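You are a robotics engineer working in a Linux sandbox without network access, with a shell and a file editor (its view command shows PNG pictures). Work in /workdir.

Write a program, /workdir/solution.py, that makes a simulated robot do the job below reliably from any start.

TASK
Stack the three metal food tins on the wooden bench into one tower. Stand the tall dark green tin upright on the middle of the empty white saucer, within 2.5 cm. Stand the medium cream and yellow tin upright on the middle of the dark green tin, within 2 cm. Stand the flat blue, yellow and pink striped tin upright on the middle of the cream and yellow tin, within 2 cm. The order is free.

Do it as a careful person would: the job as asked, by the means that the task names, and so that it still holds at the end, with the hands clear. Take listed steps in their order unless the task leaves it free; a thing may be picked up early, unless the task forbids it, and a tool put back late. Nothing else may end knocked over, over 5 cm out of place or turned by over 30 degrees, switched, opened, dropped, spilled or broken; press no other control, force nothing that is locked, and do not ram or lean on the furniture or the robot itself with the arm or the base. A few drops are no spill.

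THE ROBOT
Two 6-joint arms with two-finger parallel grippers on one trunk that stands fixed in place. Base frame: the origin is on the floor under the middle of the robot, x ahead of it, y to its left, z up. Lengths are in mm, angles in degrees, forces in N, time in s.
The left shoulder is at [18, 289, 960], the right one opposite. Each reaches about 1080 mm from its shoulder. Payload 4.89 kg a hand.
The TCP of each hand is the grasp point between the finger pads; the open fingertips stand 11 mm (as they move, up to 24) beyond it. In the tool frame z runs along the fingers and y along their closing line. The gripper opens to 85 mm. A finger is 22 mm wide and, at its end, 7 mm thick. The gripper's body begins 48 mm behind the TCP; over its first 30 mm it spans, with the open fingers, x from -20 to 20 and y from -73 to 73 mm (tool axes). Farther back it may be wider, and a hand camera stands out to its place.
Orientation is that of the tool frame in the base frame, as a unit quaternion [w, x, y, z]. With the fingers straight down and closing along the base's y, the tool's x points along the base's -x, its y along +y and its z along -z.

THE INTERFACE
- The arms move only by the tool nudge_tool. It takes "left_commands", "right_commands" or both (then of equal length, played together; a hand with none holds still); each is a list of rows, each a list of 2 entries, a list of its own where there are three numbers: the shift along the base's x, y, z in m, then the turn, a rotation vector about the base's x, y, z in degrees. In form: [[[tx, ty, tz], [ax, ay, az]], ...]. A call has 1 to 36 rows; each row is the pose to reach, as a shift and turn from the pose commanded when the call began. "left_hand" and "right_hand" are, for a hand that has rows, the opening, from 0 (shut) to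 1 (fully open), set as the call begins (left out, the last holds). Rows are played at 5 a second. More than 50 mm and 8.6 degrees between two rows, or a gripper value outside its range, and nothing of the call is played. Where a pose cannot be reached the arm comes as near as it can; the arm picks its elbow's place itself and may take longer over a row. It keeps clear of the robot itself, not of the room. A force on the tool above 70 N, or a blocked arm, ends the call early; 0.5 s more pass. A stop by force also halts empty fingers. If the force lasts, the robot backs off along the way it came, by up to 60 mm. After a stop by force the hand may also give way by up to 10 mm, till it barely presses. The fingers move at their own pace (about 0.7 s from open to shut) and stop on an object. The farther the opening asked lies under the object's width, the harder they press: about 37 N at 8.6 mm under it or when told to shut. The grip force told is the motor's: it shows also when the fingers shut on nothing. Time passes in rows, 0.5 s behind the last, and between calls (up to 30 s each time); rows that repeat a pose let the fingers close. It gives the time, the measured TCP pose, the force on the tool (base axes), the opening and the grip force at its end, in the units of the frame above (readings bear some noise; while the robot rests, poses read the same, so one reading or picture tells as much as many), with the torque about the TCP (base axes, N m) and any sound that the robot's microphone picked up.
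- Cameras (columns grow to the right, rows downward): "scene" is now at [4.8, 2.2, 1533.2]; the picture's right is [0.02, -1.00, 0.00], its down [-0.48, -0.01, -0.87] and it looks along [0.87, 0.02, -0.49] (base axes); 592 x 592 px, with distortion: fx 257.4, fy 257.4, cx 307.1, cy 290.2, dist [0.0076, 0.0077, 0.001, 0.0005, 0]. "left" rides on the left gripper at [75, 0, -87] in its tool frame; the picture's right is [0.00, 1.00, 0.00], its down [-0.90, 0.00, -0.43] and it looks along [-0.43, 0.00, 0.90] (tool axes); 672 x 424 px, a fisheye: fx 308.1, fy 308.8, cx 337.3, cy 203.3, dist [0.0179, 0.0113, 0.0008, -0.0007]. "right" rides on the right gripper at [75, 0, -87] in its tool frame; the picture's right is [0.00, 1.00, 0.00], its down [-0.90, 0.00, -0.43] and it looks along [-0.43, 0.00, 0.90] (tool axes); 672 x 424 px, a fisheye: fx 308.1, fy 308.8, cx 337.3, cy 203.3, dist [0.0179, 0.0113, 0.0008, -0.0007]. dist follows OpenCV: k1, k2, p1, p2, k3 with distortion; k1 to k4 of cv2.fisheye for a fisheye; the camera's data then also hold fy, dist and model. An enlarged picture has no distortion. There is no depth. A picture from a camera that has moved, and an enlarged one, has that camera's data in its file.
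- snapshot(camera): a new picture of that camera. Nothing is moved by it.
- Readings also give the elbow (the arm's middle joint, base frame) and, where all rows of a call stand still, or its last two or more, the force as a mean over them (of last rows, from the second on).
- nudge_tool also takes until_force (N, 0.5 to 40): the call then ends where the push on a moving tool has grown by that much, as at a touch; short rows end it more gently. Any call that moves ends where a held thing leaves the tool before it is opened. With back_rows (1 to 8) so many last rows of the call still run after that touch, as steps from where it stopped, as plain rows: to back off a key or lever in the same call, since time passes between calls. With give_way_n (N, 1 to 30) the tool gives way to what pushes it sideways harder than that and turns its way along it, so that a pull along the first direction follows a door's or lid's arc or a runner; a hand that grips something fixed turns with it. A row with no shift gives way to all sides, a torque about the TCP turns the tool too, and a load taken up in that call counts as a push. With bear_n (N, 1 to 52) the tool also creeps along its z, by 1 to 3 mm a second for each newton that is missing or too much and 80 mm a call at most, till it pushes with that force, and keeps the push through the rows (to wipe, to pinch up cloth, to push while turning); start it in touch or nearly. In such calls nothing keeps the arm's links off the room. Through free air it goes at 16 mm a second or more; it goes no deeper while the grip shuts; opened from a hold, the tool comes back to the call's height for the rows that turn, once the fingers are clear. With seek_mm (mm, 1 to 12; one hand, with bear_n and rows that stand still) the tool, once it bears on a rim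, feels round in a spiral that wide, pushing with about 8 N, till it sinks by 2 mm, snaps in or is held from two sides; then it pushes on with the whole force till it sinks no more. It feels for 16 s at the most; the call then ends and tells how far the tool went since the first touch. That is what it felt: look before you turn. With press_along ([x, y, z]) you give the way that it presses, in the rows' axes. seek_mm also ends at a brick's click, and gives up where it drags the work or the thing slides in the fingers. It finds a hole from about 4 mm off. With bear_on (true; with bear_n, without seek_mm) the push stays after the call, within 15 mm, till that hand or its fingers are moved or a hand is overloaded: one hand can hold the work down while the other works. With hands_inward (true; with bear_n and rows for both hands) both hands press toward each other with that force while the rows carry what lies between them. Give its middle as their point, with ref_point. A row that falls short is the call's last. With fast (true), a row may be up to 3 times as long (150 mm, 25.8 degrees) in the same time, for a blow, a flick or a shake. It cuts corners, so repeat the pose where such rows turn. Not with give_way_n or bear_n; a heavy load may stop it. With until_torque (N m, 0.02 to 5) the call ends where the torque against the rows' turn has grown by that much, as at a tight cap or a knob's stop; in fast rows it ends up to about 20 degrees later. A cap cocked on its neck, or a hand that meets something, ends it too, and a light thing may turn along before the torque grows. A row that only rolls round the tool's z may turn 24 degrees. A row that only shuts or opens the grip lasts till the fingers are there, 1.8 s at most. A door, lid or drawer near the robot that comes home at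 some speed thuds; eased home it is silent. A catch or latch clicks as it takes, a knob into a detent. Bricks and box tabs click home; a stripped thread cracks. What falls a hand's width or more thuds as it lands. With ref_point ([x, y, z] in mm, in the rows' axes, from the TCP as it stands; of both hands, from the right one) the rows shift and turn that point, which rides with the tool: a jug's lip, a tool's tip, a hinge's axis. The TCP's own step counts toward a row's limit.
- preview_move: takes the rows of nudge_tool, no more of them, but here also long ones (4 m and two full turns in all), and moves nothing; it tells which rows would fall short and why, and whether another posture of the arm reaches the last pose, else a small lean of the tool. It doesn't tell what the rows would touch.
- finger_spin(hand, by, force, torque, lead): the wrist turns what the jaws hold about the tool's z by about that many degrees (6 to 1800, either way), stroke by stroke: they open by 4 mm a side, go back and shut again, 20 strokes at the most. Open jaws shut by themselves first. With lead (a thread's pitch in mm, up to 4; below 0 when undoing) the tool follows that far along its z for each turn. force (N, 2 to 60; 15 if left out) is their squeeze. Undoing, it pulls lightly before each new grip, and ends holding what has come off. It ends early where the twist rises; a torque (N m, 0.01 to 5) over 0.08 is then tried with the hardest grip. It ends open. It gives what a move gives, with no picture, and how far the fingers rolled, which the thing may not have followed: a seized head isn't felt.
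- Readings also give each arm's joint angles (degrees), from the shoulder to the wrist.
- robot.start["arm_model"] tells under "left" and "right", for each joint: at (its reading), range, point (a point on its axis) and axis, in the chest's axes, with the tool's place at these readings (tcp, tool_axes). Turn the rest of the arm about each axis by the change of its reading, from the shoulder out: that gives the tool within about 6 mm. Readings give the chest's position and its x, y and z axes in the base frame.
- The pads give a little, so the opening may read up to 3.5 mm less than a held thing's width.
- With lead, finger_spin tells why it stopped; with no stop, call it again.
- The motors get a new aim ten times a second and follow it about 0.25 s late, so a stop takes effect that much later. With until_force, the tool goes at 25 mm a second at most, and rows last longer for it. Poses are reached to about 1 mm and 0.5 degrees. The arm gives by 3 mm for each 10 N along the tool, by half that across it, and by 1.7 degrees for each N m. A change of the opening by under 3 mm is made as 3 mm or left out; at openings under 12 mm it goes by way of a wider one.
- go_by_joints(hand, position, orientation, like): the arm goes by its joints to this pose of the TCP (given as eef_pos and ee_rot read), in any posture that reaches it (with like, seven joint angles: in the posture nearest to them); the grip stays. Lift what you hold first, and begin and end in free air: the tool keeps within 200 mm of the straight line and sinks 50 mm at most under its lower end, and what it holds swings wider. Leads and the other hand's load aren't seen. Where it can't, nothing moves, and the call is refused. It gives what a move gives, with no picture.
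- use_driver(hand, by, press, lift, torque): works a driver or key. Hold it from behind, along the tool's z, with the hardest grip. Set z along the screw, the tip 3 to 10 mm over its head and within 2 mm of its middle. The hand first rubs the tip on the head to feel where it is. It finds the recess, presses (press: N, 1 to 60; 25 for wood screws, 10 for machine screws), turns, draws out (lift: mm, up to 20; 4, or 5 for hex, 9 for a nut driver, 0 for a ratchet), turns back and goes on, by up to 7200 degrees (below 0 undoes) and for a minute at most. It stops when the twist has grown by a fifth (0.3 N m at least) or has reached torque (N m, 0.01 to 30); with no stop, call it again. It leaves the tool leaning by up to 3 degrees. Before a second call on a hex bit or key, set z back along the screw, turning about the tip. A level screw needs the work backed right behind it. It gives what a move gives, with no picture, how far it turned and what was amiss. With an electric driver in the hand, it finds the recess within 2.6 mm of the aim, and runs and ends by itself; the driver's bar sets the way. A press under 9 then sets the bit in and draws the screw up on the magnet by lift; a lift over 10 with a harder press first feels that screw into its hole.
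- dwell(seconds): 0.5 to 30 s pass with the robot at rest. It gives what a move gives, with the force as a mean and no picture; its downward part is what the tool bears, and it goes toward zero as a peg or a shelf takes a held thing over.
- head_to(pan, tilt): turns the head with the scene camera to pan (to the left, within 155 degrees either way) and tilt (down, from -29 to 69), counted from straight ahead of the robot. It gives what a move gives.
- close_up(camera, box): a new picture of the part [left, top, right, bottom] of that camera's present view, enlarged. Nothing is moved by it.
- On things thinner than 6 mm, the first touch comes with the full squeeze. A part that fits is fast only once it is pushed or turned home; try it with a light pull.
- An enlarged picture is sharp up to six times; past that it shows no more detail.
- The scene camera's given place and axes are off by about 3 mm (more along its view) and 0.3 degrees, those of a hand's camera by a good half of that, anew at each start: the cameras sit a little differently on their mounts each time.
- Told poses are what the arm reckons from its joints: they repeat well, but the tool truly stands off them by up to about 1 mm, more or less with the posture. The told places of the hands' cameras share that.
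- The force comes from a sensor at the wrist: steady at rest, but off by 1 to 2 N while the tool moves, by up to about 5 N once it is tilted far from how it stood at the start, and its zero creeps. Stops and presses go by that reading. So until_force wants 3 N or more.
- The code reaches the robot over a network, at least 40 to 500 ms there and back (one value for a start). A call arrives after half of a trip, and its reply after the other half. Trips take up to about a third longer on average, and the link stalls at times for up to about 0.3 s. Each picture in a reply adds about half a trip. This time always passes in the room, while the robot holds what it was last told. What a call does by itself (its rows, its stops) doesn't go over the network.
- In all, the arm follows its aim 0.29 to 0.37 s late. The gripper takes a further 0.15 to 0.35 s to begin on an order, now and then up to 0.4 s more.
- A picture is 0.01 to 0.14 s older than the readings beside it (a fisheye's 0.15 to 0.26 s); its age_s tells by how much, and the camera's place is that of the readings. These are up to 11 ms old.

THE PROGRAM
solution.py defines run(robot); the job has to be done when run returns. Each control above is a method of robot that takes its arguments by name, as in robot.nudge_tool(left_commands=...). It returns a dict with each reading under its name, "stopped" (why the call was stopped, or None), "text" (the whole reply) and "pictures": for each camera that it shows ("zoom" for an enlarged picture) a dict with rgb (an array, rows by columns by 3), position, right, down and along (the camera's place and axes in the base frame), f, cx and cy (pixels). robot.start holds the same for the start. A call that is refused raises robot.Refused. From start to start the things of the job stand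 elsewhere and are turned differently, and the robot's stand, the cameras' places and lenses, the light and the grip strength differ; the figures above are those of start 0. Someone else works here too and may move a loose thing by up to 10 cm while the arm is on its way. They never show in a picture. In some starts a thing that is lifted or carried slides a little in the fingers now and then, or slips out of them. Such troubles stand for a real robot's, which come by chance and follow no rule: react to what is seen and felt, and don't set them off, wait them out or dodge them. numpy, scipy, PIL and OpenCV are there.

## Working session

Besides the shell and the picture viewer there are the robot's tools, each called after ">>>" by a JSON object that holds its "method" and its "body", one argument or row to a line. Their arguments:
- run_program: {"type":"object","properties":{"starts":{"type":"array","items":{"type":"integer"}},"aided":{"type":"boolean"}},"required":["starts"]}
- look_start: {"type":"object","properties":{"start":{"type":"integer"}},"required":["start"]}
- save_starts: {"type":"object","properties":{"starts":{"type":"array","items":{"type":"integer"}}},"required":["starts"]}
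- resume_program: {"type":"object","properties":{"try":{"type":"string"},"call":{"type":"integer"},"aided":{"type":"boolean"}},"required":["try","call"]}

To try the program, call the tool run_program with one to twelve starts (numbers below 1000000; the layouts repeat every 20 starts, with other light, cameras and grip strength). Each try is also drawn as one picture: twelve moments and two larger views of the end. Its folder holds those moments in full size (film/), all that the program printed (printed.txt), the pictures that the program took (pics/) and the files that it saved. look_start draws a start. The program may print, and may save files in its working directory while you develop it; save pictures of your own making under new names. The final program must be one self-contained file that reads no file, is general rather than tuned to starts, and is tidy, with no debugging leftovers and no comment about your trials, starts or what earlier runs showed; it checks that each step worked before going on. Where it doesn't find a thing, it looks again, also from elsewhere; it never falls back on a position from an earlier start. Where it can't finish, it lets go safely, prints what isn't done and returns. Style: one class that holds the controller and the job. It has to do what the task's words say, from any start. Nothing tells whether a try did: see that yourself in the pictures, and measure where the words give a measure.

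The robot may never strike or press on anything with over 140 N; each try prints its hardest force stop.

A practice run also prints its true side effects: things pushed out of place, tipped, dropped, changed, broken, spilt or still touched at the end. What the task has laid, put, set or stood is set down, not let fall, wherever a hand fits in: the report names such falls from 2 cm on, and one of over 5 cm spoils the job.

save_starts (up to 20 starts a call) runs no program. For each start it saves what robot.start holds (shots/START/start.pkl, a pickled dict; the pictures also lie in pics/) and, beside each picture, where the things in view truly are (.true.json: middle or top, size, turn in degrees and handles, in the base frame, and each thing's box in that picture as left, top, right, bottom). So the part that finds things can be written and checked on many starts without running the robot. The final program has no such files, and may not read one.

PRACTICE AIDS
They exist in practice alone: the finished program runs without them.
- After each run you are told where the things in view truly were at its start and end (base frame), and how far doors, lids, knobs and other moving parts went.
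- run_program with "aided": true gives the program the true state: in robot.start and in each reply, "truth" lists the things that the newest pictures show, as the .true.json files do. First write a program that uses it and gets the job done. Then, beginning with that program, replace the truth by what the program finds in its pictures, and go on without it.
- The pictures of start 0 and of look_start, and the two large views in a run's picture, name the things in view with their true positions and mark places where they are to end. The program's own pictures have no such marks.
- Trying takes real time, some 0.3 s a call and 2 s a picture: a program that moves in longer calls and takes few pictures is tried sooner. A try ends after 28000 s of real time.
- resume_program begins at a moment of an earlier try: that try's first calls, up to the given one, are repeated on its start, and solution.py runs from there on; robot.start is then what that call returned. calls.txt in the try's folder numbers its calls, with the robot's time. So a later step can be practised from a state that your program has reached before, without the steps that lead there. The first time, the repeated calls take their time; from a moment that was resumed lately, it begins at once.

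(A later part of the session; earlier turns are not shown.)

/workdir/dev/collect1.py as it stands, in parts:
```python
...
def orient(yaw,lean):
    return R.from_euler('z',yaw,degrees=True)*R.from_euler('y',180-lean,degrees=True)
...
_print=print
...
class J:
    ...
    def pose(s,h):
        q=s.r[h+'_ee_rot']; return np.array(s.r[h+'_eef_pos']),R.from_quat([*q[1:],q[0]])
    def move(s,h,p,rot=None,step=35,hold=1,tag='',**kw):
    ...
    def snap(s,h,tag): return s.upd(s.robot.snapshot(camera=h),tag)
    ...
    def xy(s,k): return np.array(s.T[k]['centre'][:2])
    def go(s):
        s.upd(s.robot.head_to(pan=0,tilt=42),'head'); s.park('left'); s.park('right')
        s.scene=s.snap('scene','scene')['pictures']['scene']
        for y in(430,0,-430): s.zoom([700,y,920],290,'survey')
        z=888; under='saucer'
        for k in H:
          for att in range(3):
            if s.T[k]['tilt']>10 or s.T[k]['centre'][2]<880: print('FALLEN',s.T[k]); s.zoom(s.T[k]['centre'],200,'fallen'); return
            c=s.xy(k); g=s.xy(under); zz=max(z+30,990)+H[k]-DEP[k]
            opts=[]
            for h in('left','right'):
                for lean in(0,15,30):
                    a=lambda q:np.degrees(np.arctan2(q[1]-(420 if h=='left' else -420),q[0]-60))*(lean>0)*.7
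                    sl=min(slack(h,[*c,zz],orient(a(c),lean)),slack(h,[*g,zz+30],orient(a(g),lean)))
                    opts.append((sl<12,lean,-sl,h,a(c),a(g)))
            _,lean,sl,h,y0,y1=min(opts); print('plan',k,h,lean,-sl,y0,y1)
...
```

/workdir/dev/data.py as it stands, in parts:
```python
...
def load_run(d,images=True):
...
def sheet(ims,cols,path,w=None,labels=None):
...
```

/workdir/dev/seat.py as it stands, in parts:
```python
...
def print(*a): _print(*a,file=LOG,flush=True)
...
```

```bash
cd /workdir; python - <<'E'
import glob,re,os
for d in sorted(glob.glob('runs/00[35]_*')):
    f=d+'/log.txt' if os.path.exists(d+'/log.txt') else d+'/printed.txt'
    out=[];k=None
    for l in open(f):
        if l.startswith('plan'): k=l.split()[1]; out.append('|'+k)
        m=re.match(r'\s*([\d.]+) (lift|carry|carry2|lower) .*at (\[.*?\]) w ([\d.]+) g ([\d.]+).*\((\[.*\]), (\d+)\)',l)
        if m: out.append(('SLIP@%d'%eval(m[3])[2]) if 'held thing' in l else '%d'%eval(m[6])[2])
    s=' '.join(out)
    if 'SLIP' in s or re.search('-1[0-5]',s): print(d[5:],s)
E
grep -n "" runs/005_start11/calls.txt | tail -22 | tr '\n' ';'
```

```text
003_start10 |green -18 -18 -18 -18 |cream SLIP@1001 |cream -8 -8 -8 -8 |flat SLIP@1066 |flat -12 -12 -12 -12
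003_start3 |green -18 -18 -18 -18 |cream SLIP@1034 |cream -28 -28 -28 -28 |flat -6 -5 -6 -6
003_start5 |green SLIP@1047 -128 |green |green -18 -18 -19 -18 |cream -8 -8 -8 -8 |flat -5 -5 -5 -5
003_start6 |green SLIP@1026 |green -18 -18 -19 -18 |cream -8 -8 -8 -8 |flat SLIP@1003 |flat -6 -5 -5 -5
005_start11 |green -18 -19 -19 -18 |cream -8 -9 -9 -9 |flat |flat SLIP@1001 |flat SLIP@1037
005_start14 |green -18 -19 -19 -20 |cream -8 -8 -8 -7 |flat SLIP@987 |flat -5 -5 -5 -5
005_start17 |green -20 -20 -20 -20 |cream SLIP@1003 |cream -9 -8 -8 -9 |flat -4 -5 -5 -4
005_start19 |green |green SLIP@1017 |green -19 -18 -18 -19 |cream -7 -13 -14 -14 |flat -12 -16 -16 -16
005_start20 |green -18 -18 -18 -18 |cream -8 -8 -8 -8 |flat SLIP@1012 |flat -5 -6 -6 -6
005_start23 |green SLIP@1017 |green -18 -21 -21 -21 |cream SLIP@1035 |cream
81:81 109.5 s close_up;82:82 109.6 s close_up;83:83 112.9 s nudge_tool;84:84 114.4 s nudge_tool;85:85 114.5 s snapshot;86:86 115.5 s nudge_tool;87:87 117.0 s nudge_tool;88:88 117.0 s snapshot;89:89 119.7 s nudge_tool;90:90 122.0 s nudge_tool;91:91 122.2 s snapshot;92:92 124.5 s nudge_tool;93:93 124.6 s snapshot;94:94 125.9 s nudge_tool;95:95 125.9 s snapshot;96:96 129.2 s nudge_tool;97:97 129.3 s snapshot;98:98 129.4 s close_up;99:99 129.5 s close_up;100:100 129.6 s close_up;101:101 130.7 s nudge_tool;102:102 130.7 s close_up;
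```

```bash
cd /workdir; python - <<'E'
s=open('/workdir/dev/collect1.py').read()
s=s[:s.index("    def go(s):")]+'''    def go(s):
        h='left'; s.held='flat'; s.snap(h,'x'); p=s.pose(h)[0]
        for i in range(1,10):
            r=s.move(h,p+[0,0,20*i],step=20,hold=0)
            _print(r['t'],r[h+'_eef_pos'],r[h+'_width'],r[h+'_gripper_force'],s.T['flat']['centre'],s.T['flat']['tilt'],r['stopped'])
            if r['stopped']: break
def run(robot): J(robot).go()
'''
open('/workdir/solution.py','w').write(s)
E
```

```text
(no output)
```

>>> {"method": "resume_program", "body": {
  "try": "runs/005_start11",
  "call": 90,
  "aided": true
}}

```text
start 11: the program ran to its end; ended at 126 s after 5 calls; force stops 0; side effects: none; picture: runs/007_start11/film.png
truly, at the start (base frame, mm): tin of red peppers middle [690.0, -396.0, 920.0], turned 87.0 degrees; saucer middle [697.0, 43.0, 888.0], turned -35.0 degrees; tin of sweetcorn middle [686.0, -180.0, 910.0], turned -89.0 degrees; tin of tuna middle [663.0, 290.0, 898.0], turned 108.0 degrees; lid of the almonds jar middle [850.0, 124.0, 994.0], turned -90.0 degrees; bunch of grapes middle [840.0, -389.0, 907.0], turned 180.0 degrees; jar of almonds middle [850.0, 124.0, 939.0], turned -90.0 degrees; bunch of grapes middle [840.0, -464.0, 907.0], turned 180.0 degrees; grape dish middle [840.0, -426.0, 891.0], turned 180.0 degrees
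truly, at the end (base frame, mm): tin of red peppers middle [696.0, 43.0, 927.0], turned 86.0 degrees; saucer middle [697.0, 43.0, 888.0], turned -42.0 degrees; tin of sweetcorn middle [696.0, 43.0, 998.0], turned -83.0 degrees; tin of tuna middle [721.0, 221.0, 898.0], turned 110.0 degrees; almond dish middle [850.0, 264.0, 903.0], turned 180.0 degrees; lid of the almonds jar middle [850.0, 124.0, 994.0], turned -90.0 degrees; jar of almonds middle [850.0, 124.0, 939.0], turned -90.0 degrees; bottle of cultured milk middle [820.0, 470.0, 979.0], turned -90.0 degrees; bottle of cultured milk cap middle [820.0, 470.0, 1073.0], turned -90.0 degrees; crumb dish middle [850.0, -36.0, 903.0], turned 180.0 degrees; almond mill crank middle [1080.0, 63.0, 958.0], turned to 0.0 degrees (shut 0.0, open 360.0); dry crust middle [866.0, -160.0, 898.0], turned -180.0 degrees; dry crust middle [821.0, -186.0, 898.0], turned -180.0 degrees; yoghurt maker middle [1035.0, 530.0, 910.0], turned -90.0 degrees; crust dish middle [850.0, -186.0, 889.0], turned 180.0 degrees; yoghurt pot middle [1050.0, 530.0, 950.0], turned -90.0 degrees
truly, parts that move: grape press ram slides from 0 (shut) to 62 (open) mm: -0 at the start, -0 to -0 on the way, -0 at the end; bread grater crank turns from 0 (shut) to 360 (open) degrees: 0 at the start, 0 to 0 on the way, 0 at the end; almond mill crank turns from 0 (shut) to 360 (open) degrees: 0 at the start, 0 to 0 on the way, 0 at the end; yoghurt maker start button slides from 0 (shut) to 3 (open) mm: -0 at the start, -0 to -0 on the way, -0 at the end
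123.1 [720.6, 229.3, 922.7] 68.0 43.1 [721.0, 229.0, 917.0] 0 None
124.2 [720.8, 228.2, 943.7] 68.0 43.0 [721.0, 228.0, 938.0] 0 None
125.1 [721.1, 229.4, 962.9] 68.0 43.1 [722.0, 230.0, 958.0] 0 None
126.2 [720.7, 229.5, 984.4] 56.8 1.3 [721.0, 221.0, 898.0] 0 stopped in row 2 (left hand): the held thing left the tool; the commanded pose is now the measured one
```

```bash
cd /workdir; python - <<'E'
s=open('/workdir/dev/collect1.py').read()
s=s[:s.index("    def go(s):")]+'''    def go(s):
        h='left'; k='flat'; r0=orient(0,0); s.snap(h,'x')
        c=s.xy(k); s.move(h,[*c,1006],r0); s.move(h,[*c,946],r0); s.move(h,[*c,903],r0,step=10,until_force=8); s.move(h,[*c,903],r0,hold=4,left_hand=0); s.held=k
        r=s.move(h,[*c,1081],r0,step=20,hold=2); _print(r['stopped'],s.T[k],s.pose(h)[0])
        if r['stopped']: return
        g=s.xy('cream'); s.move(h,[*g,1081],r0,step=25); s.move(h,[*g,1040],r0,step=4,until_force=6); s.move(h,s.pose(h)[0],hold=4,left_hand=1); s.move(h,[*g,1130])
def run(robot): J(robot).go()
'''
open('/workdir/solution.py','w').write(s)
E
```

```text
(no output)
```

>>> {"method": "resume_program", "body": {
  "try": "runs/005_start11",
  "call": 95,
  "aided": true
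}}

```text
start 11: the program ran to its end; ended at 146 s after 10 calls; force stops 0; side effects: none; picture: runs/008_start11/film.png
truly, at the start (base frame, mm): tin of red peppers middle [690.0, -396.0, 920.0], turned 87.0 degrees; saucer middle [697.0, 43.0, 888.0], turned -35.0 degrees; tin of sweetcorn middle [686.0, -180.0, 910.0], turned -89.0 degrees; tin of tuna middle [663.0, 290.0, 898.0], turned 108.0 degrees; lid of the almonds jar middle [850.0, 124.0, 994.0], turned -90.0 degrees; bunch of grapes middle [840.0, -389.0, 907.0], turned 180.0 degrees; jar of almonds middle [850.0, 124.0, 939.0], turned -90.0 degrees; bunch of grapes middle [840.0, -464.0, 907.0], turned 180.0 degrees; grape dish middle [840.0, -426.0, 891.0], turned 180.0 degrees
truly, at the end (base frame, mm): tin of red peppers middle [696.0, 43.0, 927.0], turned 86.0 degrees; saucer middle [697.0, 43.0, 888.0], turned -42.0 degrees; tin of sweetcorn middle [696.0, 43.0, 998.0], turned -83.0 degrees; tin of tuna middle [696.0, 43.0, 1046.0], turned 116.0 degrees; lid of the almonds jar middle [850.0, 124.0, 994.0], turned -90.0 degrees; jar of almonds middle [850.0, 124.0, 939.0], turned -90.0 degrees; crumb dish middle [850.0, -36.0, 903.0], turned 180.0 degrees; dry crust middle [821.0, -186.0, 898.0], turned -180.0 degrees; dry crust middle [866.0, -160.0, 898.0], turned -180.0 degrees; almond dish middle [850.0, 264.0, 903.0], turned 180.0 degrees; crust dish middle [850.0, -186.0, 889.0], turned 180.0 degrees; dry crust middle [860.0, -210.0, 897.0], turned -179.0 degrees; almond mill crank middle [1080.0, 63.0, 958.0], turned to 0.0 degrees (shut 0.0, open 360.0); bottle of cultured milk cap middle [820.0, 470.0, 1073.0], turned -90.0 degrees
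truly, parts that move: yoghurt maker start button slides from 0 (shut) to 3 (open) mm: -0 at the start, -0 to -0 on the way, -0 at the end; almond mill crank turns from 0 (shut) to 360 (open) degrees: 0 at the start, 0 to 0 on the way, 0 at the end
None {'name': 'tin of tuna', 'centre': [730.0, 233.0, 1076.0], 'size': [68.0, 68.0, 36.0], 'yaw': 111.0, 'tilt': 0, 'foot_top_z': [1058.0, 1094.0]} [ 730.3  233.6 1081.3]
```

```bash
cd /workdir; python - <<'E'
import sys; sys.path.insert(0,'dev')
from data import *
ims=[];lab=[]
for d in sorted(glob.glob('runs/00[35]_*')):
    D=load_run(d)
    z=[x for x in D if x['tag']=='survey'][1]
    ims.append(z['pic']['rgb'][120:420]); lab.append(d[9:])
sheet(ims[:21],3,'pics/a.jpg',labels=lab)
E
```

```text
(no output)
```

View /workdir/pics/a.jpg

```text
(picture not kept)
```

```bash
cd /workdir; cat > dev/p0.py <<'E'
import numpy as np, cv2
SH={'green':(37,80),'cream':(33,60),'flat':(34,36),'saucer':(60,16)}
def project(pic,P):
    d=np.asarray(P,np.float32)-np.float32(pic['position'])
    x,y,z=d@np.float32(pic['right']),d@np.float32(pic['down']),d@np.float32(pic['along'])
    if pic.get('model')=='fisheye':
        r=np.hypot(x,y)+1e-6; t=np.arctan2(r,z); k=pic['dist']; s=t*(1+k[0]*t**2+k[1]*t**4+k[2]*t**6+k[3]*t**8)/r
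    else: s=1/np.maximum(z,1)
    return np.stack([pic['cx']+pic['f']*x*s,pic['cy']+pic.get('fy',pic['f'])*y*s],-1).astype(np.float32)
def sample(im,uv):
    sh=uv.shape[:-1]; u=uv.reshape(-1,sh[-1],2)
    o=np.concatenate([cv2.remap(im,u[i:i+30000],None,cv2.INTER_LINEAR,borderMode=cv2.BORDER_CONSTANT) for i in range(0,len(u),30000)])
    return o.reshape(sh+im.shape[2:])
def wood(rgb):
    p=rgb[::4,::4].reshape(-1,3).astype(np.float32); w=(p[:,0]>p[:,1])&(p[:,1]>1.2*p[:,2])&(p[:,1]>.6*p[:,0]); p=p[w]
    return np.median(p[p[:,1]>=np.percentile(p[:,1],40)],0)
def lidfit(pic,k,c):
    r,h=SH[k]; im=cv2.GaussianBlur(pic['rgb'].astype(np.float32),(0,0),.8); w=(im[...,0]-im[...,2])/(im[...,0]+im[...,2]+20)
    a=np.linspace(0,2*np.pi,48,endpoint=False); e=np.c_[np.cos(a),np.sin(a),0*a]; r=r-(3 if k=='saucer' else 0)
    g=np.mgrid[-16:16.1:.5,-16:16.1:.5,0:1].reshape(3,-1).T+c+[0,0,h/2]
    s=np.clip(sample(w,project(pic,g[:,None]+e*(r+2)))-sample(w,project(pic,g[:,None]+e*(r-2))),-.2,.2).mean(1)
    return g[s.argmax()]-[0,0,h]
E
python - <<'E'
import sys; sys.path.insert(0,'dev')
from data import *; from p0 import *
import pickle
ALL={d:load_run(d,False) for d in sorted(glob.glob('runs/00[35]_*'))}
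out={k:[] for k in SH}
for d,D in ALL.items():
    S=[x for x in D if x['tag']=='survey'][:3]; errs=[]
    for k,(r,h) in SH.items():
        def cen(x): return np.abs(project(x['pic'],x['truth'][k]['centre'])-296).max() if k in x['truth'] else 1e9
        x=min(S,key=cen); p=x['pic']; p['rgb']=cv2.imread(x['file'])[...,::-1].copy(); c=np.array(x['truth'][k]['centre']); f=lidfit(p,k,c); errs.append(np.round(f[:2]-c[:2],1).tolist())
        im=p['rgb'].astype(np.float32)/wood(p['rgb'])*np.float32([180,130,65])
        a0=np.arctan2(-f[1],-f[0]); a=a0+np.linspace(-1.1,1.1,70)
        if k=='saucer': rr=np.linspace(70,0,140); P=f+np.stack([rr[:,None]*np.cos(a),rr[:,None]*np.sin(a),16+0*a*rr[:,None]],-1)
        else:
            z=np.arange(h+4,-6,-.5); P=f+np.stack([(r-1)*np.cos(a)+0*z[:,None],(r-1)*np.sin(a)+0*z[:,None],z[:,None]+0*a],-1)
        out[k].append(sample(im,project(p,P)))
    print(d[9:],errs,wood(p['rgb']))
im=np.concatenate([np.concatenate(v+[np.median(v,0)],1) for v in out.values()],0)
cv2.imwrite('pics/a.png',np.clip(im,0,255).astype(np.uint8)[...,::-1])
for k in ('green','cream','flat'):
    m=np.median(np.concatenate(out[k],1),1); h=SH[k][1]
    print(k,' '.join(f"{h+4-i*.5:.0f}:{int(m[i,0])},{int(m[i,1])},{int(m[i,2])}" for i in range(0,len(m),4)))
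m=np.median(np.concatenate(out['saucer'],1),1); print(' '.join(f"{70-i*70/139:.0f}:{int(m[i,0])},{int(m[i,1])},{int(m[i,2])}" for i in list(range(0,40,2))+[80,120]))
E
```

```text
start1 [[-11.5, 7.5], [-12.0, 5.5], [-16.0, -1.0], [-12.5, 2.5]] [200. 158.  81.]
start10 [[0.0, 1.0], [-1.0, 1.5], [-4.0, -1.0], [-9.5, -1.5]] [197. 151.  81.]
start2 [[-1.5, -0.5], [-2.5, -1.0], [-4.5, -3.0], [-9.5, -1.5]] [188. 142.  75.]
start3 [[2.0, 1.5], [2.5, 1.0], [3.0, 1.0], [-4.0, -0.5]] [174. 125.  62.]
start4 [[-1.0, -3.0], [-0.5, -4.0], [0.0, -4.5], [-6.5, -4.5]] [183. 134.  68.]
start5 [[1.0, -2.0], [1.0, -2.0], [2.5, -4.5], [-5.5, -5.0]] [207. 165.  92.]
start6 [[5.5, -9.0], [6.0, -8.0], [7.0, -7.5], [-0.5, -8.5]] [161. 118.  60.]
start7 [[-5.5, -6.0], [-5.0, -4.5], [-3.5, -4.0], [-10.5, -5.5]] [202. 151.  80.]
start8 [[-2.5, -7.5], [-3.0, -7.5], [-4.5, -9.0], [-10.0, -8.0]] [155. 114.  59.]
start9 [[-6.0, 4.0], [-3.0, 1.5], [1.0, -0.5], [-8.5, -1.5]] [167. 127.  65.]
start11 [[-6.0, 12.5], [-4.0, 10.0], [-0.5, 8.5], [-9.0, 8.0]] [174. 124.  63.]
start12 [[-3.5, 3.0], [-1.5, 1.5], [2.5, 1.5], [-6.5, -0.5]] [146. 113.  57.]
start13 [[-10.0, -2.0], [-8.5, -3.5], [-6.0, -4.5], [-13.5, -3.5]] [221. 161.  84.]
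start14 [[4.0, -3.5], [5.0, -3.0], [5.0, 0.0], [-2.5, -2.5]] [171. 129.  65.]
start15 [[-4.0, -2.5], [-4.0, -1.5], [-4.0, -1.5], [-11.5, -3.0]] [204. 157.  84.]
start16 [[-2.5, 5.0], [-2.5, 4.0], [-0.5, 1.5], [-7.5, 1.5]] [155. 118.  64.]
start17 [[-7.5, 1.5], [-5.0, -1.5], [-2.5, -7.0], [-9.0, -5.0]] [196. 145.  75.]
start18 [[-6.0, 2.5], [-5.0, 1.0], [-4.5, -3.5], [-11.0, -3.0]] [172. 138.  75.]
start19 [[-3.0, -1.5], [-2.5, -2.0], [-0.5, -4.5], [-7.5, -4.5]] [194. 153.  80.]
start20 [[-4.5, 5.5], [-5.0, 4.0], [-4.5, 1.0], [-11.0, 2.0]] [209. 159.  86.]
start23 [[0.5, 3.0], [0.0, 4.5], [-1.5, 5.5], [-6.5, 3.0]] [209. 160.  82.]
start26 [[3.0, -8.0], [3.0, -6.5], [2.5, -5.5], [3.0, -6.0]] [155. 113.  58.]
green 84:152,144,130 82:161,152,138 80:170,158,141 78:149,123,87 76:137,101,50 74:208,176,109 72:230,207,130 70:228,205,128 68:221,195,120 66:223,199,124 64:224,199,122 62:231,213,139 60:145,136,83 58:40,55,19 56:38,56,22 54:88,91,46 52:103,101,53 50:83,81,33 48:83,80,35 46:87,91,43 44:40,61,27 42:36,58,25 40:35,57,26 38:36,58,27 36:37,60,28 34:38,60,28 32:40,57,27 30:40,55,26 28:41,53,25 26:41,53,25 24:40,54,25 22:39,55,26 20:38,57,27 18:37,56,27 16:35,54,26 14:35,53,25 12:36,51,22 10:61,59,22 8:188,168,107 6:212,184,118 4:160,131,81 2:130,98,55 0:127,89,45 -2:151,107,55 -4:159,112,56
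cream 64:157,144,119 62:164,149,122 60:164,148,122 58:153,126,96 56:138,98,53 54:136,85,38 52:111,56,13 50:119,59,16 48:118,60,17 46:106,55,15 44:162,124,82 42:219,194,146 40:213,187,137 38:205,178,129 36:206,179,130 34:203,176,127 32:204,177,126 30:212,185,133 28:196,167,116 26:204,176,124 24:212,181,119 22:202,159,80 20:204,156,66 18:204,155,63 16:202,153,65 14:198,156,79 12:204,172,113 10:199,171,120 8:187,154,110 6:95,59,28 4:102,67,37 2:130,95,59 0:125,88,45 -2:148,103,52 -4:158,110,55
flat 40:160,141,107 38:161,141,107 36:171,148,113 34:144,114,77 32:128,91,53 30:82,60,45 28:38,35,40 26:55,41,27 24:157,120,53 22:167,121,31 20:162,116,27 18:173,124,31 16:173,121,37 14:165,109,51 12:152,97,57 10:151,97,52 8:163,113,53 6:112,80,38 4:89,65,36 2:126,94,61 0:109,74,37 -2:126,84,41 -4:135,91,44
70:170,119,59 69:165,115,57 68:160,111,55 67:154,107,54 66:145,101,51 65:132,91,46 64:108,73,38 63:82,56,26 62:66,44,20 61:57,37,17 60:52,35,16 59:48,32,16 58:49,35,21 57:121,106,84 56:200,178,141 55:214,193,147 54:216,193,145 53:223,203,157 52:233,213,178 51:234,218,188 30:233,218,196 10:234,219,200
```

View /workdir/pics/a.png

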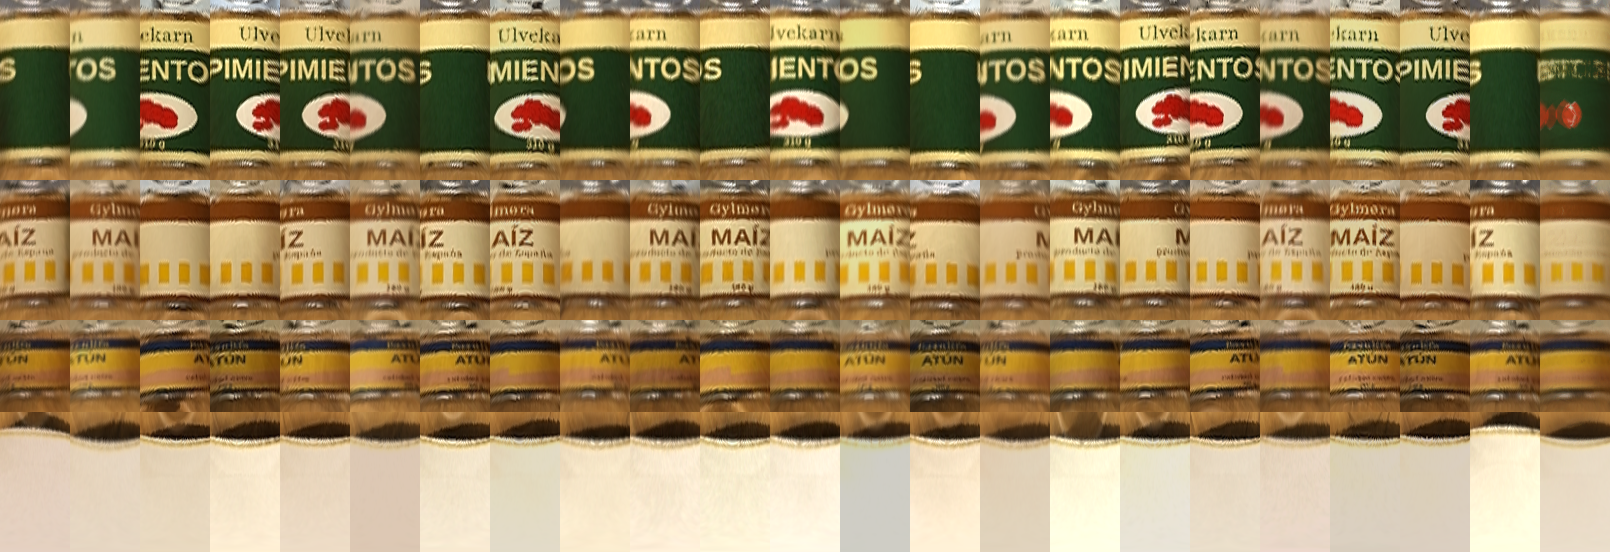

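```bash
cd /workdir; ls; ls dev runs; cat dev/collect1.py; cat dev/data.py; cat dev/p0.py
```

```text
dev
pics
runs
shots
solution.py
start0
dev:
collect1.py
data.py
p0.py
seat.py

runs:
002_start0
003_start1
003_start10
003_start2
003_start3
003_start4
003_start5
003_start6
003_start7
003_start8
003_start9
004_start4
005_start11
005_start12
005_start13
005_start14
005_start15
005_start16
005_start17
005_start18
005_start19
005_start20
005_start23
005_start26
006_start26
006_start4
007_start11
008_start11
import numpy as np, json
from scipy.spatial.transform import Rotation as R, Slerp
NAMES={'tin of red peppers':'green','tin of sweetcorn':'cream','tin of tuna':'flat','saucer':'saucer'}
H={'green':80,'cream':60,'flat':36}
DEP={'green':22,'cream':22,'flat':13}
def orient(yaw,lean):
    return R.from_euler('z',yaw,degrees=True)*R.from_euler('y',180-lean,degrees=True)
def slack(h,p,rot):
    s=1 if h=='left' else -1
    z=rot.apply([0,0,1]); w=np.array(p)-242*z-[60,420*s,960]
    rho=np.sqrt(w[0]**2+w[1]**2-133**2); a=np.arctan2(w[1],w[0])+s*np.arcsin(133/np.hypot(w[0],w[1]))*0
    u=np.array([np.cos(a),np.sin(a),0]); l=np.arctan2(z@u,-z[2])
    return 817-np.hypot(rho-100*np.cos(l),w[2]-100*np.sin(l))
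_print=print
LOG=open('log.txt','w')
def print(*a): _print(*a,file=LOG,flush=True)
class J:
    def __init__(s,robot):
        s.robot=robot; s.r=robot.start; s.T={}; s.meta=[]; s.upd(robot.start,'start')
    def upd(s,r,tag):
        for t in r['truth']:
            if t['name'] in NAMES:
                k=NAMES[t['name']]; o=s.T.get(k)
                if o and k!=getattr(s,'held',None) and (np.linalg.norm(np.subtract(o['centre'],t['centre']))>3): print('MOVED',k,o['centre'],'->',t['centre'],t['tilt'],'at',tag,s.r['t'])
                s.T[k]=t
        if 't' in r: s.r=r
        if r.get('pictures') and tag!='start':
            s.meta.append(dict(tag=tag,truth=r['truth'],state={k:v for k,v in s.r.items() if k.endswith(('pos','rot','width')) or k=='t'}))
            json.dump(s.meta,open('meta.json','w'))
        return r
    def pose(s,h):
        q=s.r[h+'_ee_rot']; return np.array(s.r[h+'_eef_pos']),R.from_quat([*q[1:],q[0]])
    def move(s,h,p,rot=None,step=35,hold=1,tag='',**kw):
        p0,r0=s.pose(h); d=np.array(p,float)-p0; rv=np.zeros(3) if rot is None else (rot*r0.inv()).as_rotvec(degrees=True)
        n=max(1,int(np.ceil(np.linalg.norm(d)/step)),int(np.ceil(np.linalg.norm(rv)/7)))
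        rows=[[list(d*(i+1)/n/1000),list(rv*(i+1)/n)] for i in range(n)]
        rows+=[rows[-1]]*hold
        r=s.upd(s.robot.nudge_tool(**{h+'_commands':rows[:36]},**kw),tag)
        extra=[(k,v) for k,v in r.items() if not any(x in k for x in ('eef_pos','ee_rot','_force','_torque','_width','joint','elbow','chest','head','stopped','truth','text','mean','pictures')) and k!='t']
        held=getattr(s,'held',None); rel=''
        if held: rel=(np.round(np.array(s.T[held]['centre'])-r[h+'_eef_pos']).tolist(),s.T[held]['tilt'])
        print(f"{r['t']:6.1f} {tag:14s} {h} err {np.linalg.norm(np.array(p)-r[h+'_eef_pos']):.1f} at {r[h+'_eef_pos']} w {r[h+'_width']} g {r[h+'_gripper_force']} f {r.get(h+'_mean force',r[h+'_force'])} {rel} {r['stopped'] or ''} {extra or ''}")
        return r
    def zoom(s,p,half,tag):
        c=s.scene; d=np.array(p)-c['position']; z=d@c['along']; u=c['cx']+c['f']*(d@c['right'])/z; v=c['cy']+c['f']*(d@c['down'])/z; k=c['f']*half/z
        s.upd(s.robot.close_up(camera='scene',box=[int(max(0,u-k)),int(max(0,v-k)),int(min(592,u+k)),int(min(592,v+k))]),tag)
    def snap(s,h,tag): return s.upd(s.robot.snapshot(camera=h),tag)
    def park(s,h):
        p,_=s.pose(h); s.move(h,[400,450 if h=='left' else -450,1200],orient(0,0),tag='park')
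    def xy(s,k): return np.array(s.T[k]['centre'][:2])
    def go(s):
        s.upd(s.robot.head_to(pan=0,tilt=42),'head'); s.park('left'); s.park('right')
        s.scene=s.snap('scene','scene')['pictures']['scene']
        for y in(430,0,-430): s.zoom([700,y,920],290,'survey')
        z=888; under='saucer'
        for k in H:
          for att in range(3):
            if s.T[k]['tilt']>10 or s.T[k]['centre'][2]<880: print('FALLEN',s.T[k]); s.zoom(s.T[k]['centre'],200,'fallen'); return
            c=s.xy(k); g=s.xy(under); zz=max(z+30,990)+H[k]-DEP[k]
            opts=[]
            for h in('left','right'):
                for lean in(0,15,30):
                    a=lambda q:np.degrees(np.arctan2(q[1]-(420 if h=='left' else -420),q[0]-60))*(lean>0)*.7
                    sl=min(slack(h,[*c,zz],orient(a(c),lean)),slack(h,[*g,zz+30],orient(a(g),lean)))
                    opts.append((sl<12,lean,-sl,h,a(c),a(g)))
            _,lean,sl,h,y0,y1=min(opts); print('plan',k,h,lean,-sl,y0,y1)
            o='left' if h=='right' else 'right'
            if abs(s.r[o+'_eef_pos'][0]-400)>20: s.park(o)
            r0=orient(y0,lean); r1=orient(y1,lean); top=880+H[k]
            s.move(h,[*c,max(1100,s.r[h+'_eef_pos'][2]-100)],r0,tag='over')
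            s.move(h,[*c,top+90],r0,tag='hover'); s.snap(h,'hover '+k); c=s.xy(k)
            s.move(h,[*c,top+90],r0,tag='hover2')
            s.move(h,[*c,top+30],r0,tag='low'); s.snap(h,'low '+k)
            if np.linalg.norm(s.xy(k)-c)>3: s.move(h,[*c,1100],r0,tag='abort'); continue
            if s.move(h,[*c,top-DEP[k]],r0,step=10,until_force=8,tag='down')['stopped']: s.move(h,[*c,1100]); return
            s.move(h,[*c,top-DEP[k]],r0,hold=4,tag='grip',**{h+'_hand':0}); s.held=k
            s.snap(h,'gripped '+k)
            s.move(h,[*c,zz],r0,step=20,hold=2,tag='lift'); s.snap(h,'lifted '+k)
            if s.r[h+'_width']>55:
                s.zoom([*g,z+30],190,'aim '+k); g=s.xy(under)
                s.move(h,[*g,zz],r1,step=25,hold=2,tag='carry'); s.snap(h,'carried '+k); s.zoom([*g,z+30],190,'carried '+k); g=s.xy(under)
            if s.r[h+'_width']>55:
                s.move(h,[*g,zz],r1,step=25,hold=2,tag='carry2')
                s.move(h,[*g,z+H[k]-DEP[k]+25],r1,step=20,hold=2,tag='lower'); s.snap(h,'lowered '+k); s.zoom([*g,z+30],190,'lowered '+k)
            if s.r[h+'_width']<55:
                s.held=None; s.move(h,s.pose(h)[0]+[0,0,60],tag='lost',**{h+'_hand':1}); s.snap(h,'lost '+k); s.park(h); s.snap('scene','lost')
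                for y in(430,0,-430): s.zoom([700,y,920],290,'survey')
                print('LOST',s.T); continue
            s.move(h,[*g,z+H[k]-DEP[k]-10],r1,step=4,until_force=6,tag='set')
            if k=='green': s.move(h,s.pose(h)[0],hold=3,bear_n=8,seek_mm=4,tag='seek')
            s.move(h,s.pose(h)[0],hold=3,tag='open',**{h+'_hand':1}); s.held=None
            s.move(h,[*g,z+H[k]+40],r1,step=20,tag='up'); s.snap(h,'placed '+k); s.zoom([*g,z+30],190,'placed '+k)
            break
          z+=H[k]; under=k
        s.park(h)
        s.zoom([*g,970],190,'end')
def run(robot): J(robot).go()
import json,glob,numpy as np,cv2,os
NAMES={'tin of red peppers':'green','tin of sweetcorn':'cream','tin of tuna':'flat','saucer':'saucer'}
def load_run(d,images=True):
    meta=json.load(open(d+'/meta.json'))
    fs=[f for f in sorted(glob.glob(d+'/pics/*.png'),key=lambda f:int(os.path.basename(f).split('_')[0])) if not os.path.basename(f).startswith('000_')]
    assert len(fs)==len(meta),(d,len(fs),len(meta))
    out=[]
    for f,m in zip(fs,meta):
        p=json.load(open(f[:-4]+'.json'))
        for k in('position','right','down','along','dist'):
            if k in p: p[k]=np.array(p[k])
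        if images: p['rgb']=cv2.imread(f)[...,::-1].copy()
        out.append(dict(pic=p,file=f,tag=m['tag'],state=m['state'],truth={NAMES[t['name']]:t for t in m.get('truth') or [] if t['name'] in NAMES},all=m.get('truth')))
    return out
def sheet(ims,cols,path,w=None,labels=None):
    w=w or max(i.shape[1] for i in ims); ims=[cv2.resize(i,(w,int(i.shape[0]*w/i.shape[1])),interpolation=cv2.INTER_AREA) for i in ims]
    h=max(i.shape[0] for i in ims); rows=-(-len(ims)//cols)
    o=np.zeros((h*rows,w*cols,3),np.uint8)
    for k,i in enumerate(ims):
        i=np.ascontiguousarray(i)
        if labels: cv2.putText(i,str(labels[k]),(3,14),0,.45,(0,0,0),3); cv2.putText(i,str(labels[k]),(3,14),0,.45,(0,255,255),1)
        o[h*(k//cols):h*(k//cols)+i.shape[0],w*(k%cols):w*(k%cols)+w]=i
    cv2.imwrite(path,o[...,::-1],[cv2.IMWRITE_JPEG_QUALITY,90])
import numpy as np, cv2
SH={'green':(37,80),'cream':(33,60),'flat':(34,36),'saucer':(60,16)}
def project(pic,P):
    d=np.asarray(P,np.float32)-np.float32(pic['position'])
    x,y,z=d@np.float32(pic['right']),d@np.float32(pic['down']),d@np.float32(pic['along'])
    if pic.get('model')=='fisheye':
        r=np.hypot(x,y)+1e-6; t=np.arctan2(r,z); k=pic['dist']; s=t*(1+k[0]*t**2+k[1]*t**4+k[2]*t**6+k[3]*t**8)/r
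    else: s=1/np.maximum(z,1)
    return np.stack([pic['cx']+pic['f']*x*s,pic['cy']+pic.get('fy',pic['f'])*y*s],-1).astype(np.float32)
def sample(im,uv):
    sh=uv.shape[:-1]; u=uv.reshape(-1,sh[-1],2)
    o=np.concatenate([cv2.remap(im,u[i:i+30000],None,cv2.INTER_LINEAR,borderMode=cv2.BORDER_CONSTANT) for i in range(0,len(u),30000)])
    return o.reshape(sh+im.shape[2:])
def wood(rgb):
    p=rgb[::4,::4].reshape(-1,3).astype(np.float32); w=(p[:,0]>p[:,1])&(p[:,1]>1.2*p[:,2])&(p[:,1]>.6*p[:,0]); p=p[w]
    return np.median(p[p[:,1]>=np.percentile(p[:,1],40)],0)
def lidfit(pic,k,c):
    r,h=SH[k]; im=cv2.GaussianBlur(pic['rgb'].astype(np.float32),(0,0),.8); w=(im[...,0]-im[...,2])/(im[...,0]+im[...,2]+20)
    a=np.linspace(0,2*np.pi,48,endpoint=False); e=np.c_[np.cos(a),np.sin(a),0*a]; r=r-(3 if k=='saucer' else 0)
    g=np.mgrid[-16:16.1:.5,-16:16.1:.5,0:1].reshape(3,-1).T+c+[0,0,h/2]
    s=np.clip(sample(w,project(pic,g[:,None]+e*(r+2)))-sample(w,project(pic,g[:,None]+e*(r-2))),-.2,.2).mean(1)
    return g[s.argmax()]-[0,0,h]
```

View /workdir/start0/pics/000_scene.png

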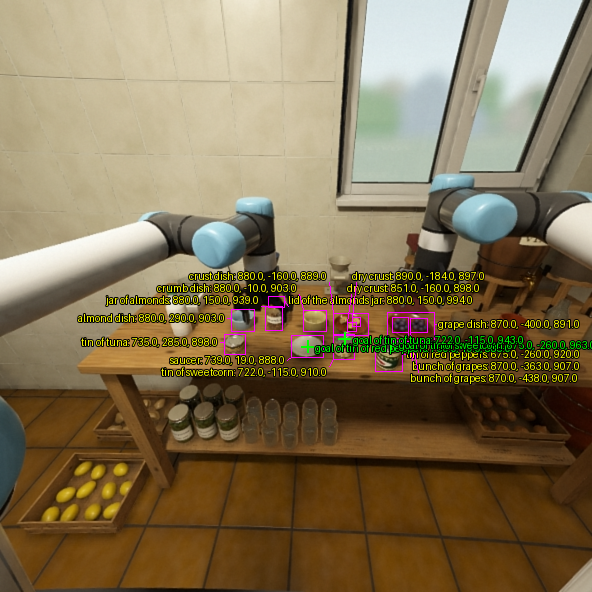

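```bash
cd /workdir/dev; cat > v1.py <<'E'
from data import *
L=load_run('../runs/003_start1'); 
for i,x in enumerate(L): print(i,x['tag'],x['pic']['rgb'].shape,{k:round(float(v),1) for k,v in x['pic'].items() if k in('f','cx','cy')},list(x['truth']))
ims=[]
for s in ('003_start1','003_start5','005_start14'):
    ims+=[x['pic']['rgb'] for x in load_run('../runs/'+s) if x['tag']=='survey'][:3]
sheet(ims,3,'/tmp/a.jpg',w=500)
print(L[1]['pic'].keys(), L[0]['pic'].keys()); print(L[1]['all'][:3])
E
python3 v1.py
```

```text
0 scene (592, 592, 3) {'f': 262.4, 'cx': 307.1, 'cy': 290.2} ['green', 'saucer', 'cream', 'flat']
1 survey (592, 592, 3) {'f': 942.0, 'cx': 735.4, 'cy': 327.4} ['green', 'saucer', 'cream', 'flat']
2 survey (592, 592, 3) {'f': 936.3, 'cx': 296.3, 'cy': 325.3} ['green', 'saucer', 'cream', 'flat']
3 survey (592, 592, 3) {'f': 937.2, 'cx': -138.0, 'cy': 325.4} ['green', 'saucer', 'cream', 'flat']
4 hover green (424, 672, 3) {'f': 308.1, 'cx': 337.3, 'cy': 203.3} ['green', 'saucer', 'cream', 'flat']
5 low green (424, 672, 3) {'f': 308.1, 'cx': 337.3, 'cy': 203.3} ['green', 'saucer', 'cream', 'flat']
6 gripped green (424, 672, 3) {'f': 308.1, 'cx': 337.3, 'cy': 203.3} ['green', 'saucer', 'cream', 'flat']
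7 lifted green (424, 672, 3) {'f': 308.1, 'cx': 337.3, 'cy': 203.3} ['green', 'saucer', 'cream', 'flat']
8 aim green (592, 592, 3) {'f': 1351.3, 'cx': 330.0, 'cy': 268.8} ['green', 'saucer', 'cream', 'flat']
9 carried green (424, 672, 3) {'f': 308.1, 'cx': 337.3, 'cy': 203.3} ['green', 'saucer', 'cream', 'flat']
10 carried green (592, 592, 3) {'f': 1351.3, 'cx': 330.0, 'cy': 268.8} ['green', 'saucer', 'cream', 'flat']
11 lowered green (424, 672, 3) {'f': 308.1, 'cx': 337.3, 'cy': 203.3} ['green', 'saucer', 'cream', 'flat']
12 lowered green (592, 592, 3) {'f': 1351.3, 'cx': 330.0, 'cy': 268.8} ['green', 'saucer', 'cream', 'flat']
13 placed green (424, 672, 3) {'f': 308.1, 'cx': 337.3, 'cy': 203.3} ['green', 'saucer', 'cream', 'flat']
14 placed green (592, 592, 3) {'f': 1351.3, 'cx': 330.0, 'cy': 268.8} ['green', 'saucer', 'cream', 'flat']
15 hover cream (424, 672, 3) {'f': 308.1, 'cx': 337.3, 'cy': 203.3} ['green', 'saucer', 'cream', 'flat']
16 low cream (424, 672, 3) {'f': 308.1, 'cx': 337.3, 'cy': 203.3} ['green', 'saucer', 'cream', 'flat']
17 gripped cream (424, 672, 3) {'f': 308.1, 'cx': 337.3, 'cy': 203.3} ['green', 'saucer', 'cream', 'flat']
18 lifted cream (424, 672, 3) {'f': 308.1, 'cx': 337.3, 'cy': 203.3} ['green', 'saucer', 'cream', 'flat']
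19 aim cream (592, 592, 3) {'f': 1262.8, 'cx': 327.8, 'cy': 359.6} ['green', 'saucer', 'cream', 'flat']
20 carried cream (424, 672, 3) {'f': 308.1, 'cx': 337.3, 'cy': 203.3} ['green', 'saucer', 'cream', 'flat']
21 carried cream (592, 592, 3) {'f': 1262.8, 'cx': 327.8, 'cy': 359.6} ['green', 'saucer', 'cream', 'flat']
22 lowered cream (424, 672, 3) {'f': 308.1, 'cx': 337.3, 'cy': 203.3} ['green', 'saucer', 'cream', 'flat']
23 lowered cream (592, 592, 3) {'f': 1262.8, 'cx': 327.8, 'cy': 359.6} ['green', 'saucer', 'cream', 'flat']
24 placed cream (424, 672, 3) {'f': 308.1, 'cx': 337.3, 'cy': 203.3} ['green', 'saucer', 'cream', 'flat']
25 placed cream (592, 592, 3) {'f': 1262.8, 'cx': 327.8, 'cy': 359.6} ['green', 'saucer', 'cream', 'flat']
26 hover flat (424, 672, 3) {'f': 308.1, 'cx': 337.3, 'cy': 203.3} ['green', 'saucer', 'cream', 'flat']
27 low flat (424, 672, 3) {'f': 308.1, 'cx': 337.3, 'cy': 203.3} ['green', 'saucer', 'cream', 'flat']
28 gripped flat (424, 672, 3) {'f': 308.1, 'cx': 337.3, 'cy': 203.3} ['green', 'saucer', 'cream', 'flat']
29 lifted flat (424, 672, 3) {'f': 308.1, 'cx': 337.3, 'cy': 203.3} ['green', 'saucer', 'cream', 'flat']
30 aim flat (592, 592, 3) {'f': 1204.9, 'cx': 328.6, 'cy': 427.7} ['green', 'saucer', 'cream', 'flat']
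31 carried flat (424, 672, 3) {'f': 308.1, 'cx': 337.3, 'cy': 203.3} ['green', 'saucer', 'cream', 'flat']
32 carried flat (592, 592, 3) {'f': 1204.9, 'cx': 328.6, 'cy': 427.7} ['green', 'saucer', 'cream', 'flat']
33 lowered flat (424, 672, 3) {'f': 308.1, 'cx': 337.3, 'cy': 203.3} ['green', 'saucer', 'cream', 'flat']
34 lowered flat (592, 592, 3) {'f': 1204.9, 'cx': 328.6, 'cy': 427.7} ['green', 'saucer', 'cream', 'flat']
35 placed flat (424, 672, 3) {'f': 308.1, 'cx': 337.3, 'cy': 203.3} ['green', 'saucer', 'cream', 'flat']
36 placed flat (592, 592, 3) {'f': 1204.9, 'cx': 328.6, 'cy': 427.7} ['green', 'saucer', 'cream', 'flat']
37 end (592, 592, 3) {'f': 1294.8, 'cx': 328.6, 'cy': 326.7} ['green', 'saucer', 'cream', 'flat']
dict_keys(['position', 'right', 'down', 'along', 'f', 'cx', 'cy', 'age_s', 'rgb']) dict_keys(['position', 'right', 'down', 'along', 'f', 'cx', 'cy', 'fy', 'dist', 'model', 'age_s', 'rgb'])
[{'name': 'tin of red peppers', 'centre': [620.0, -249.0, 920.0], 'size': [74.0, 74.0, 80.0], 'yaw': 83.0, 'tilt': 0, 'foot_top_z': [880.0, 960.0]}, {'name': 'saucer', 'centre': [630.0, 20.0, 888.0], 'size': [120.0, 114.0, 16.0], 'yaw': -180.0, 'tilt': 0, 'foot_top_z': [880.0, 896.0]}, {'name': 'tin of sweetcorn', 'centre': [626.0, -148.0, 910.0], 'size': [66.0, 66.0, 60.0], 'yaw': -157.0, 'tilt': 0, 'foot_top_z': [880.0, 940.0]}]
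```

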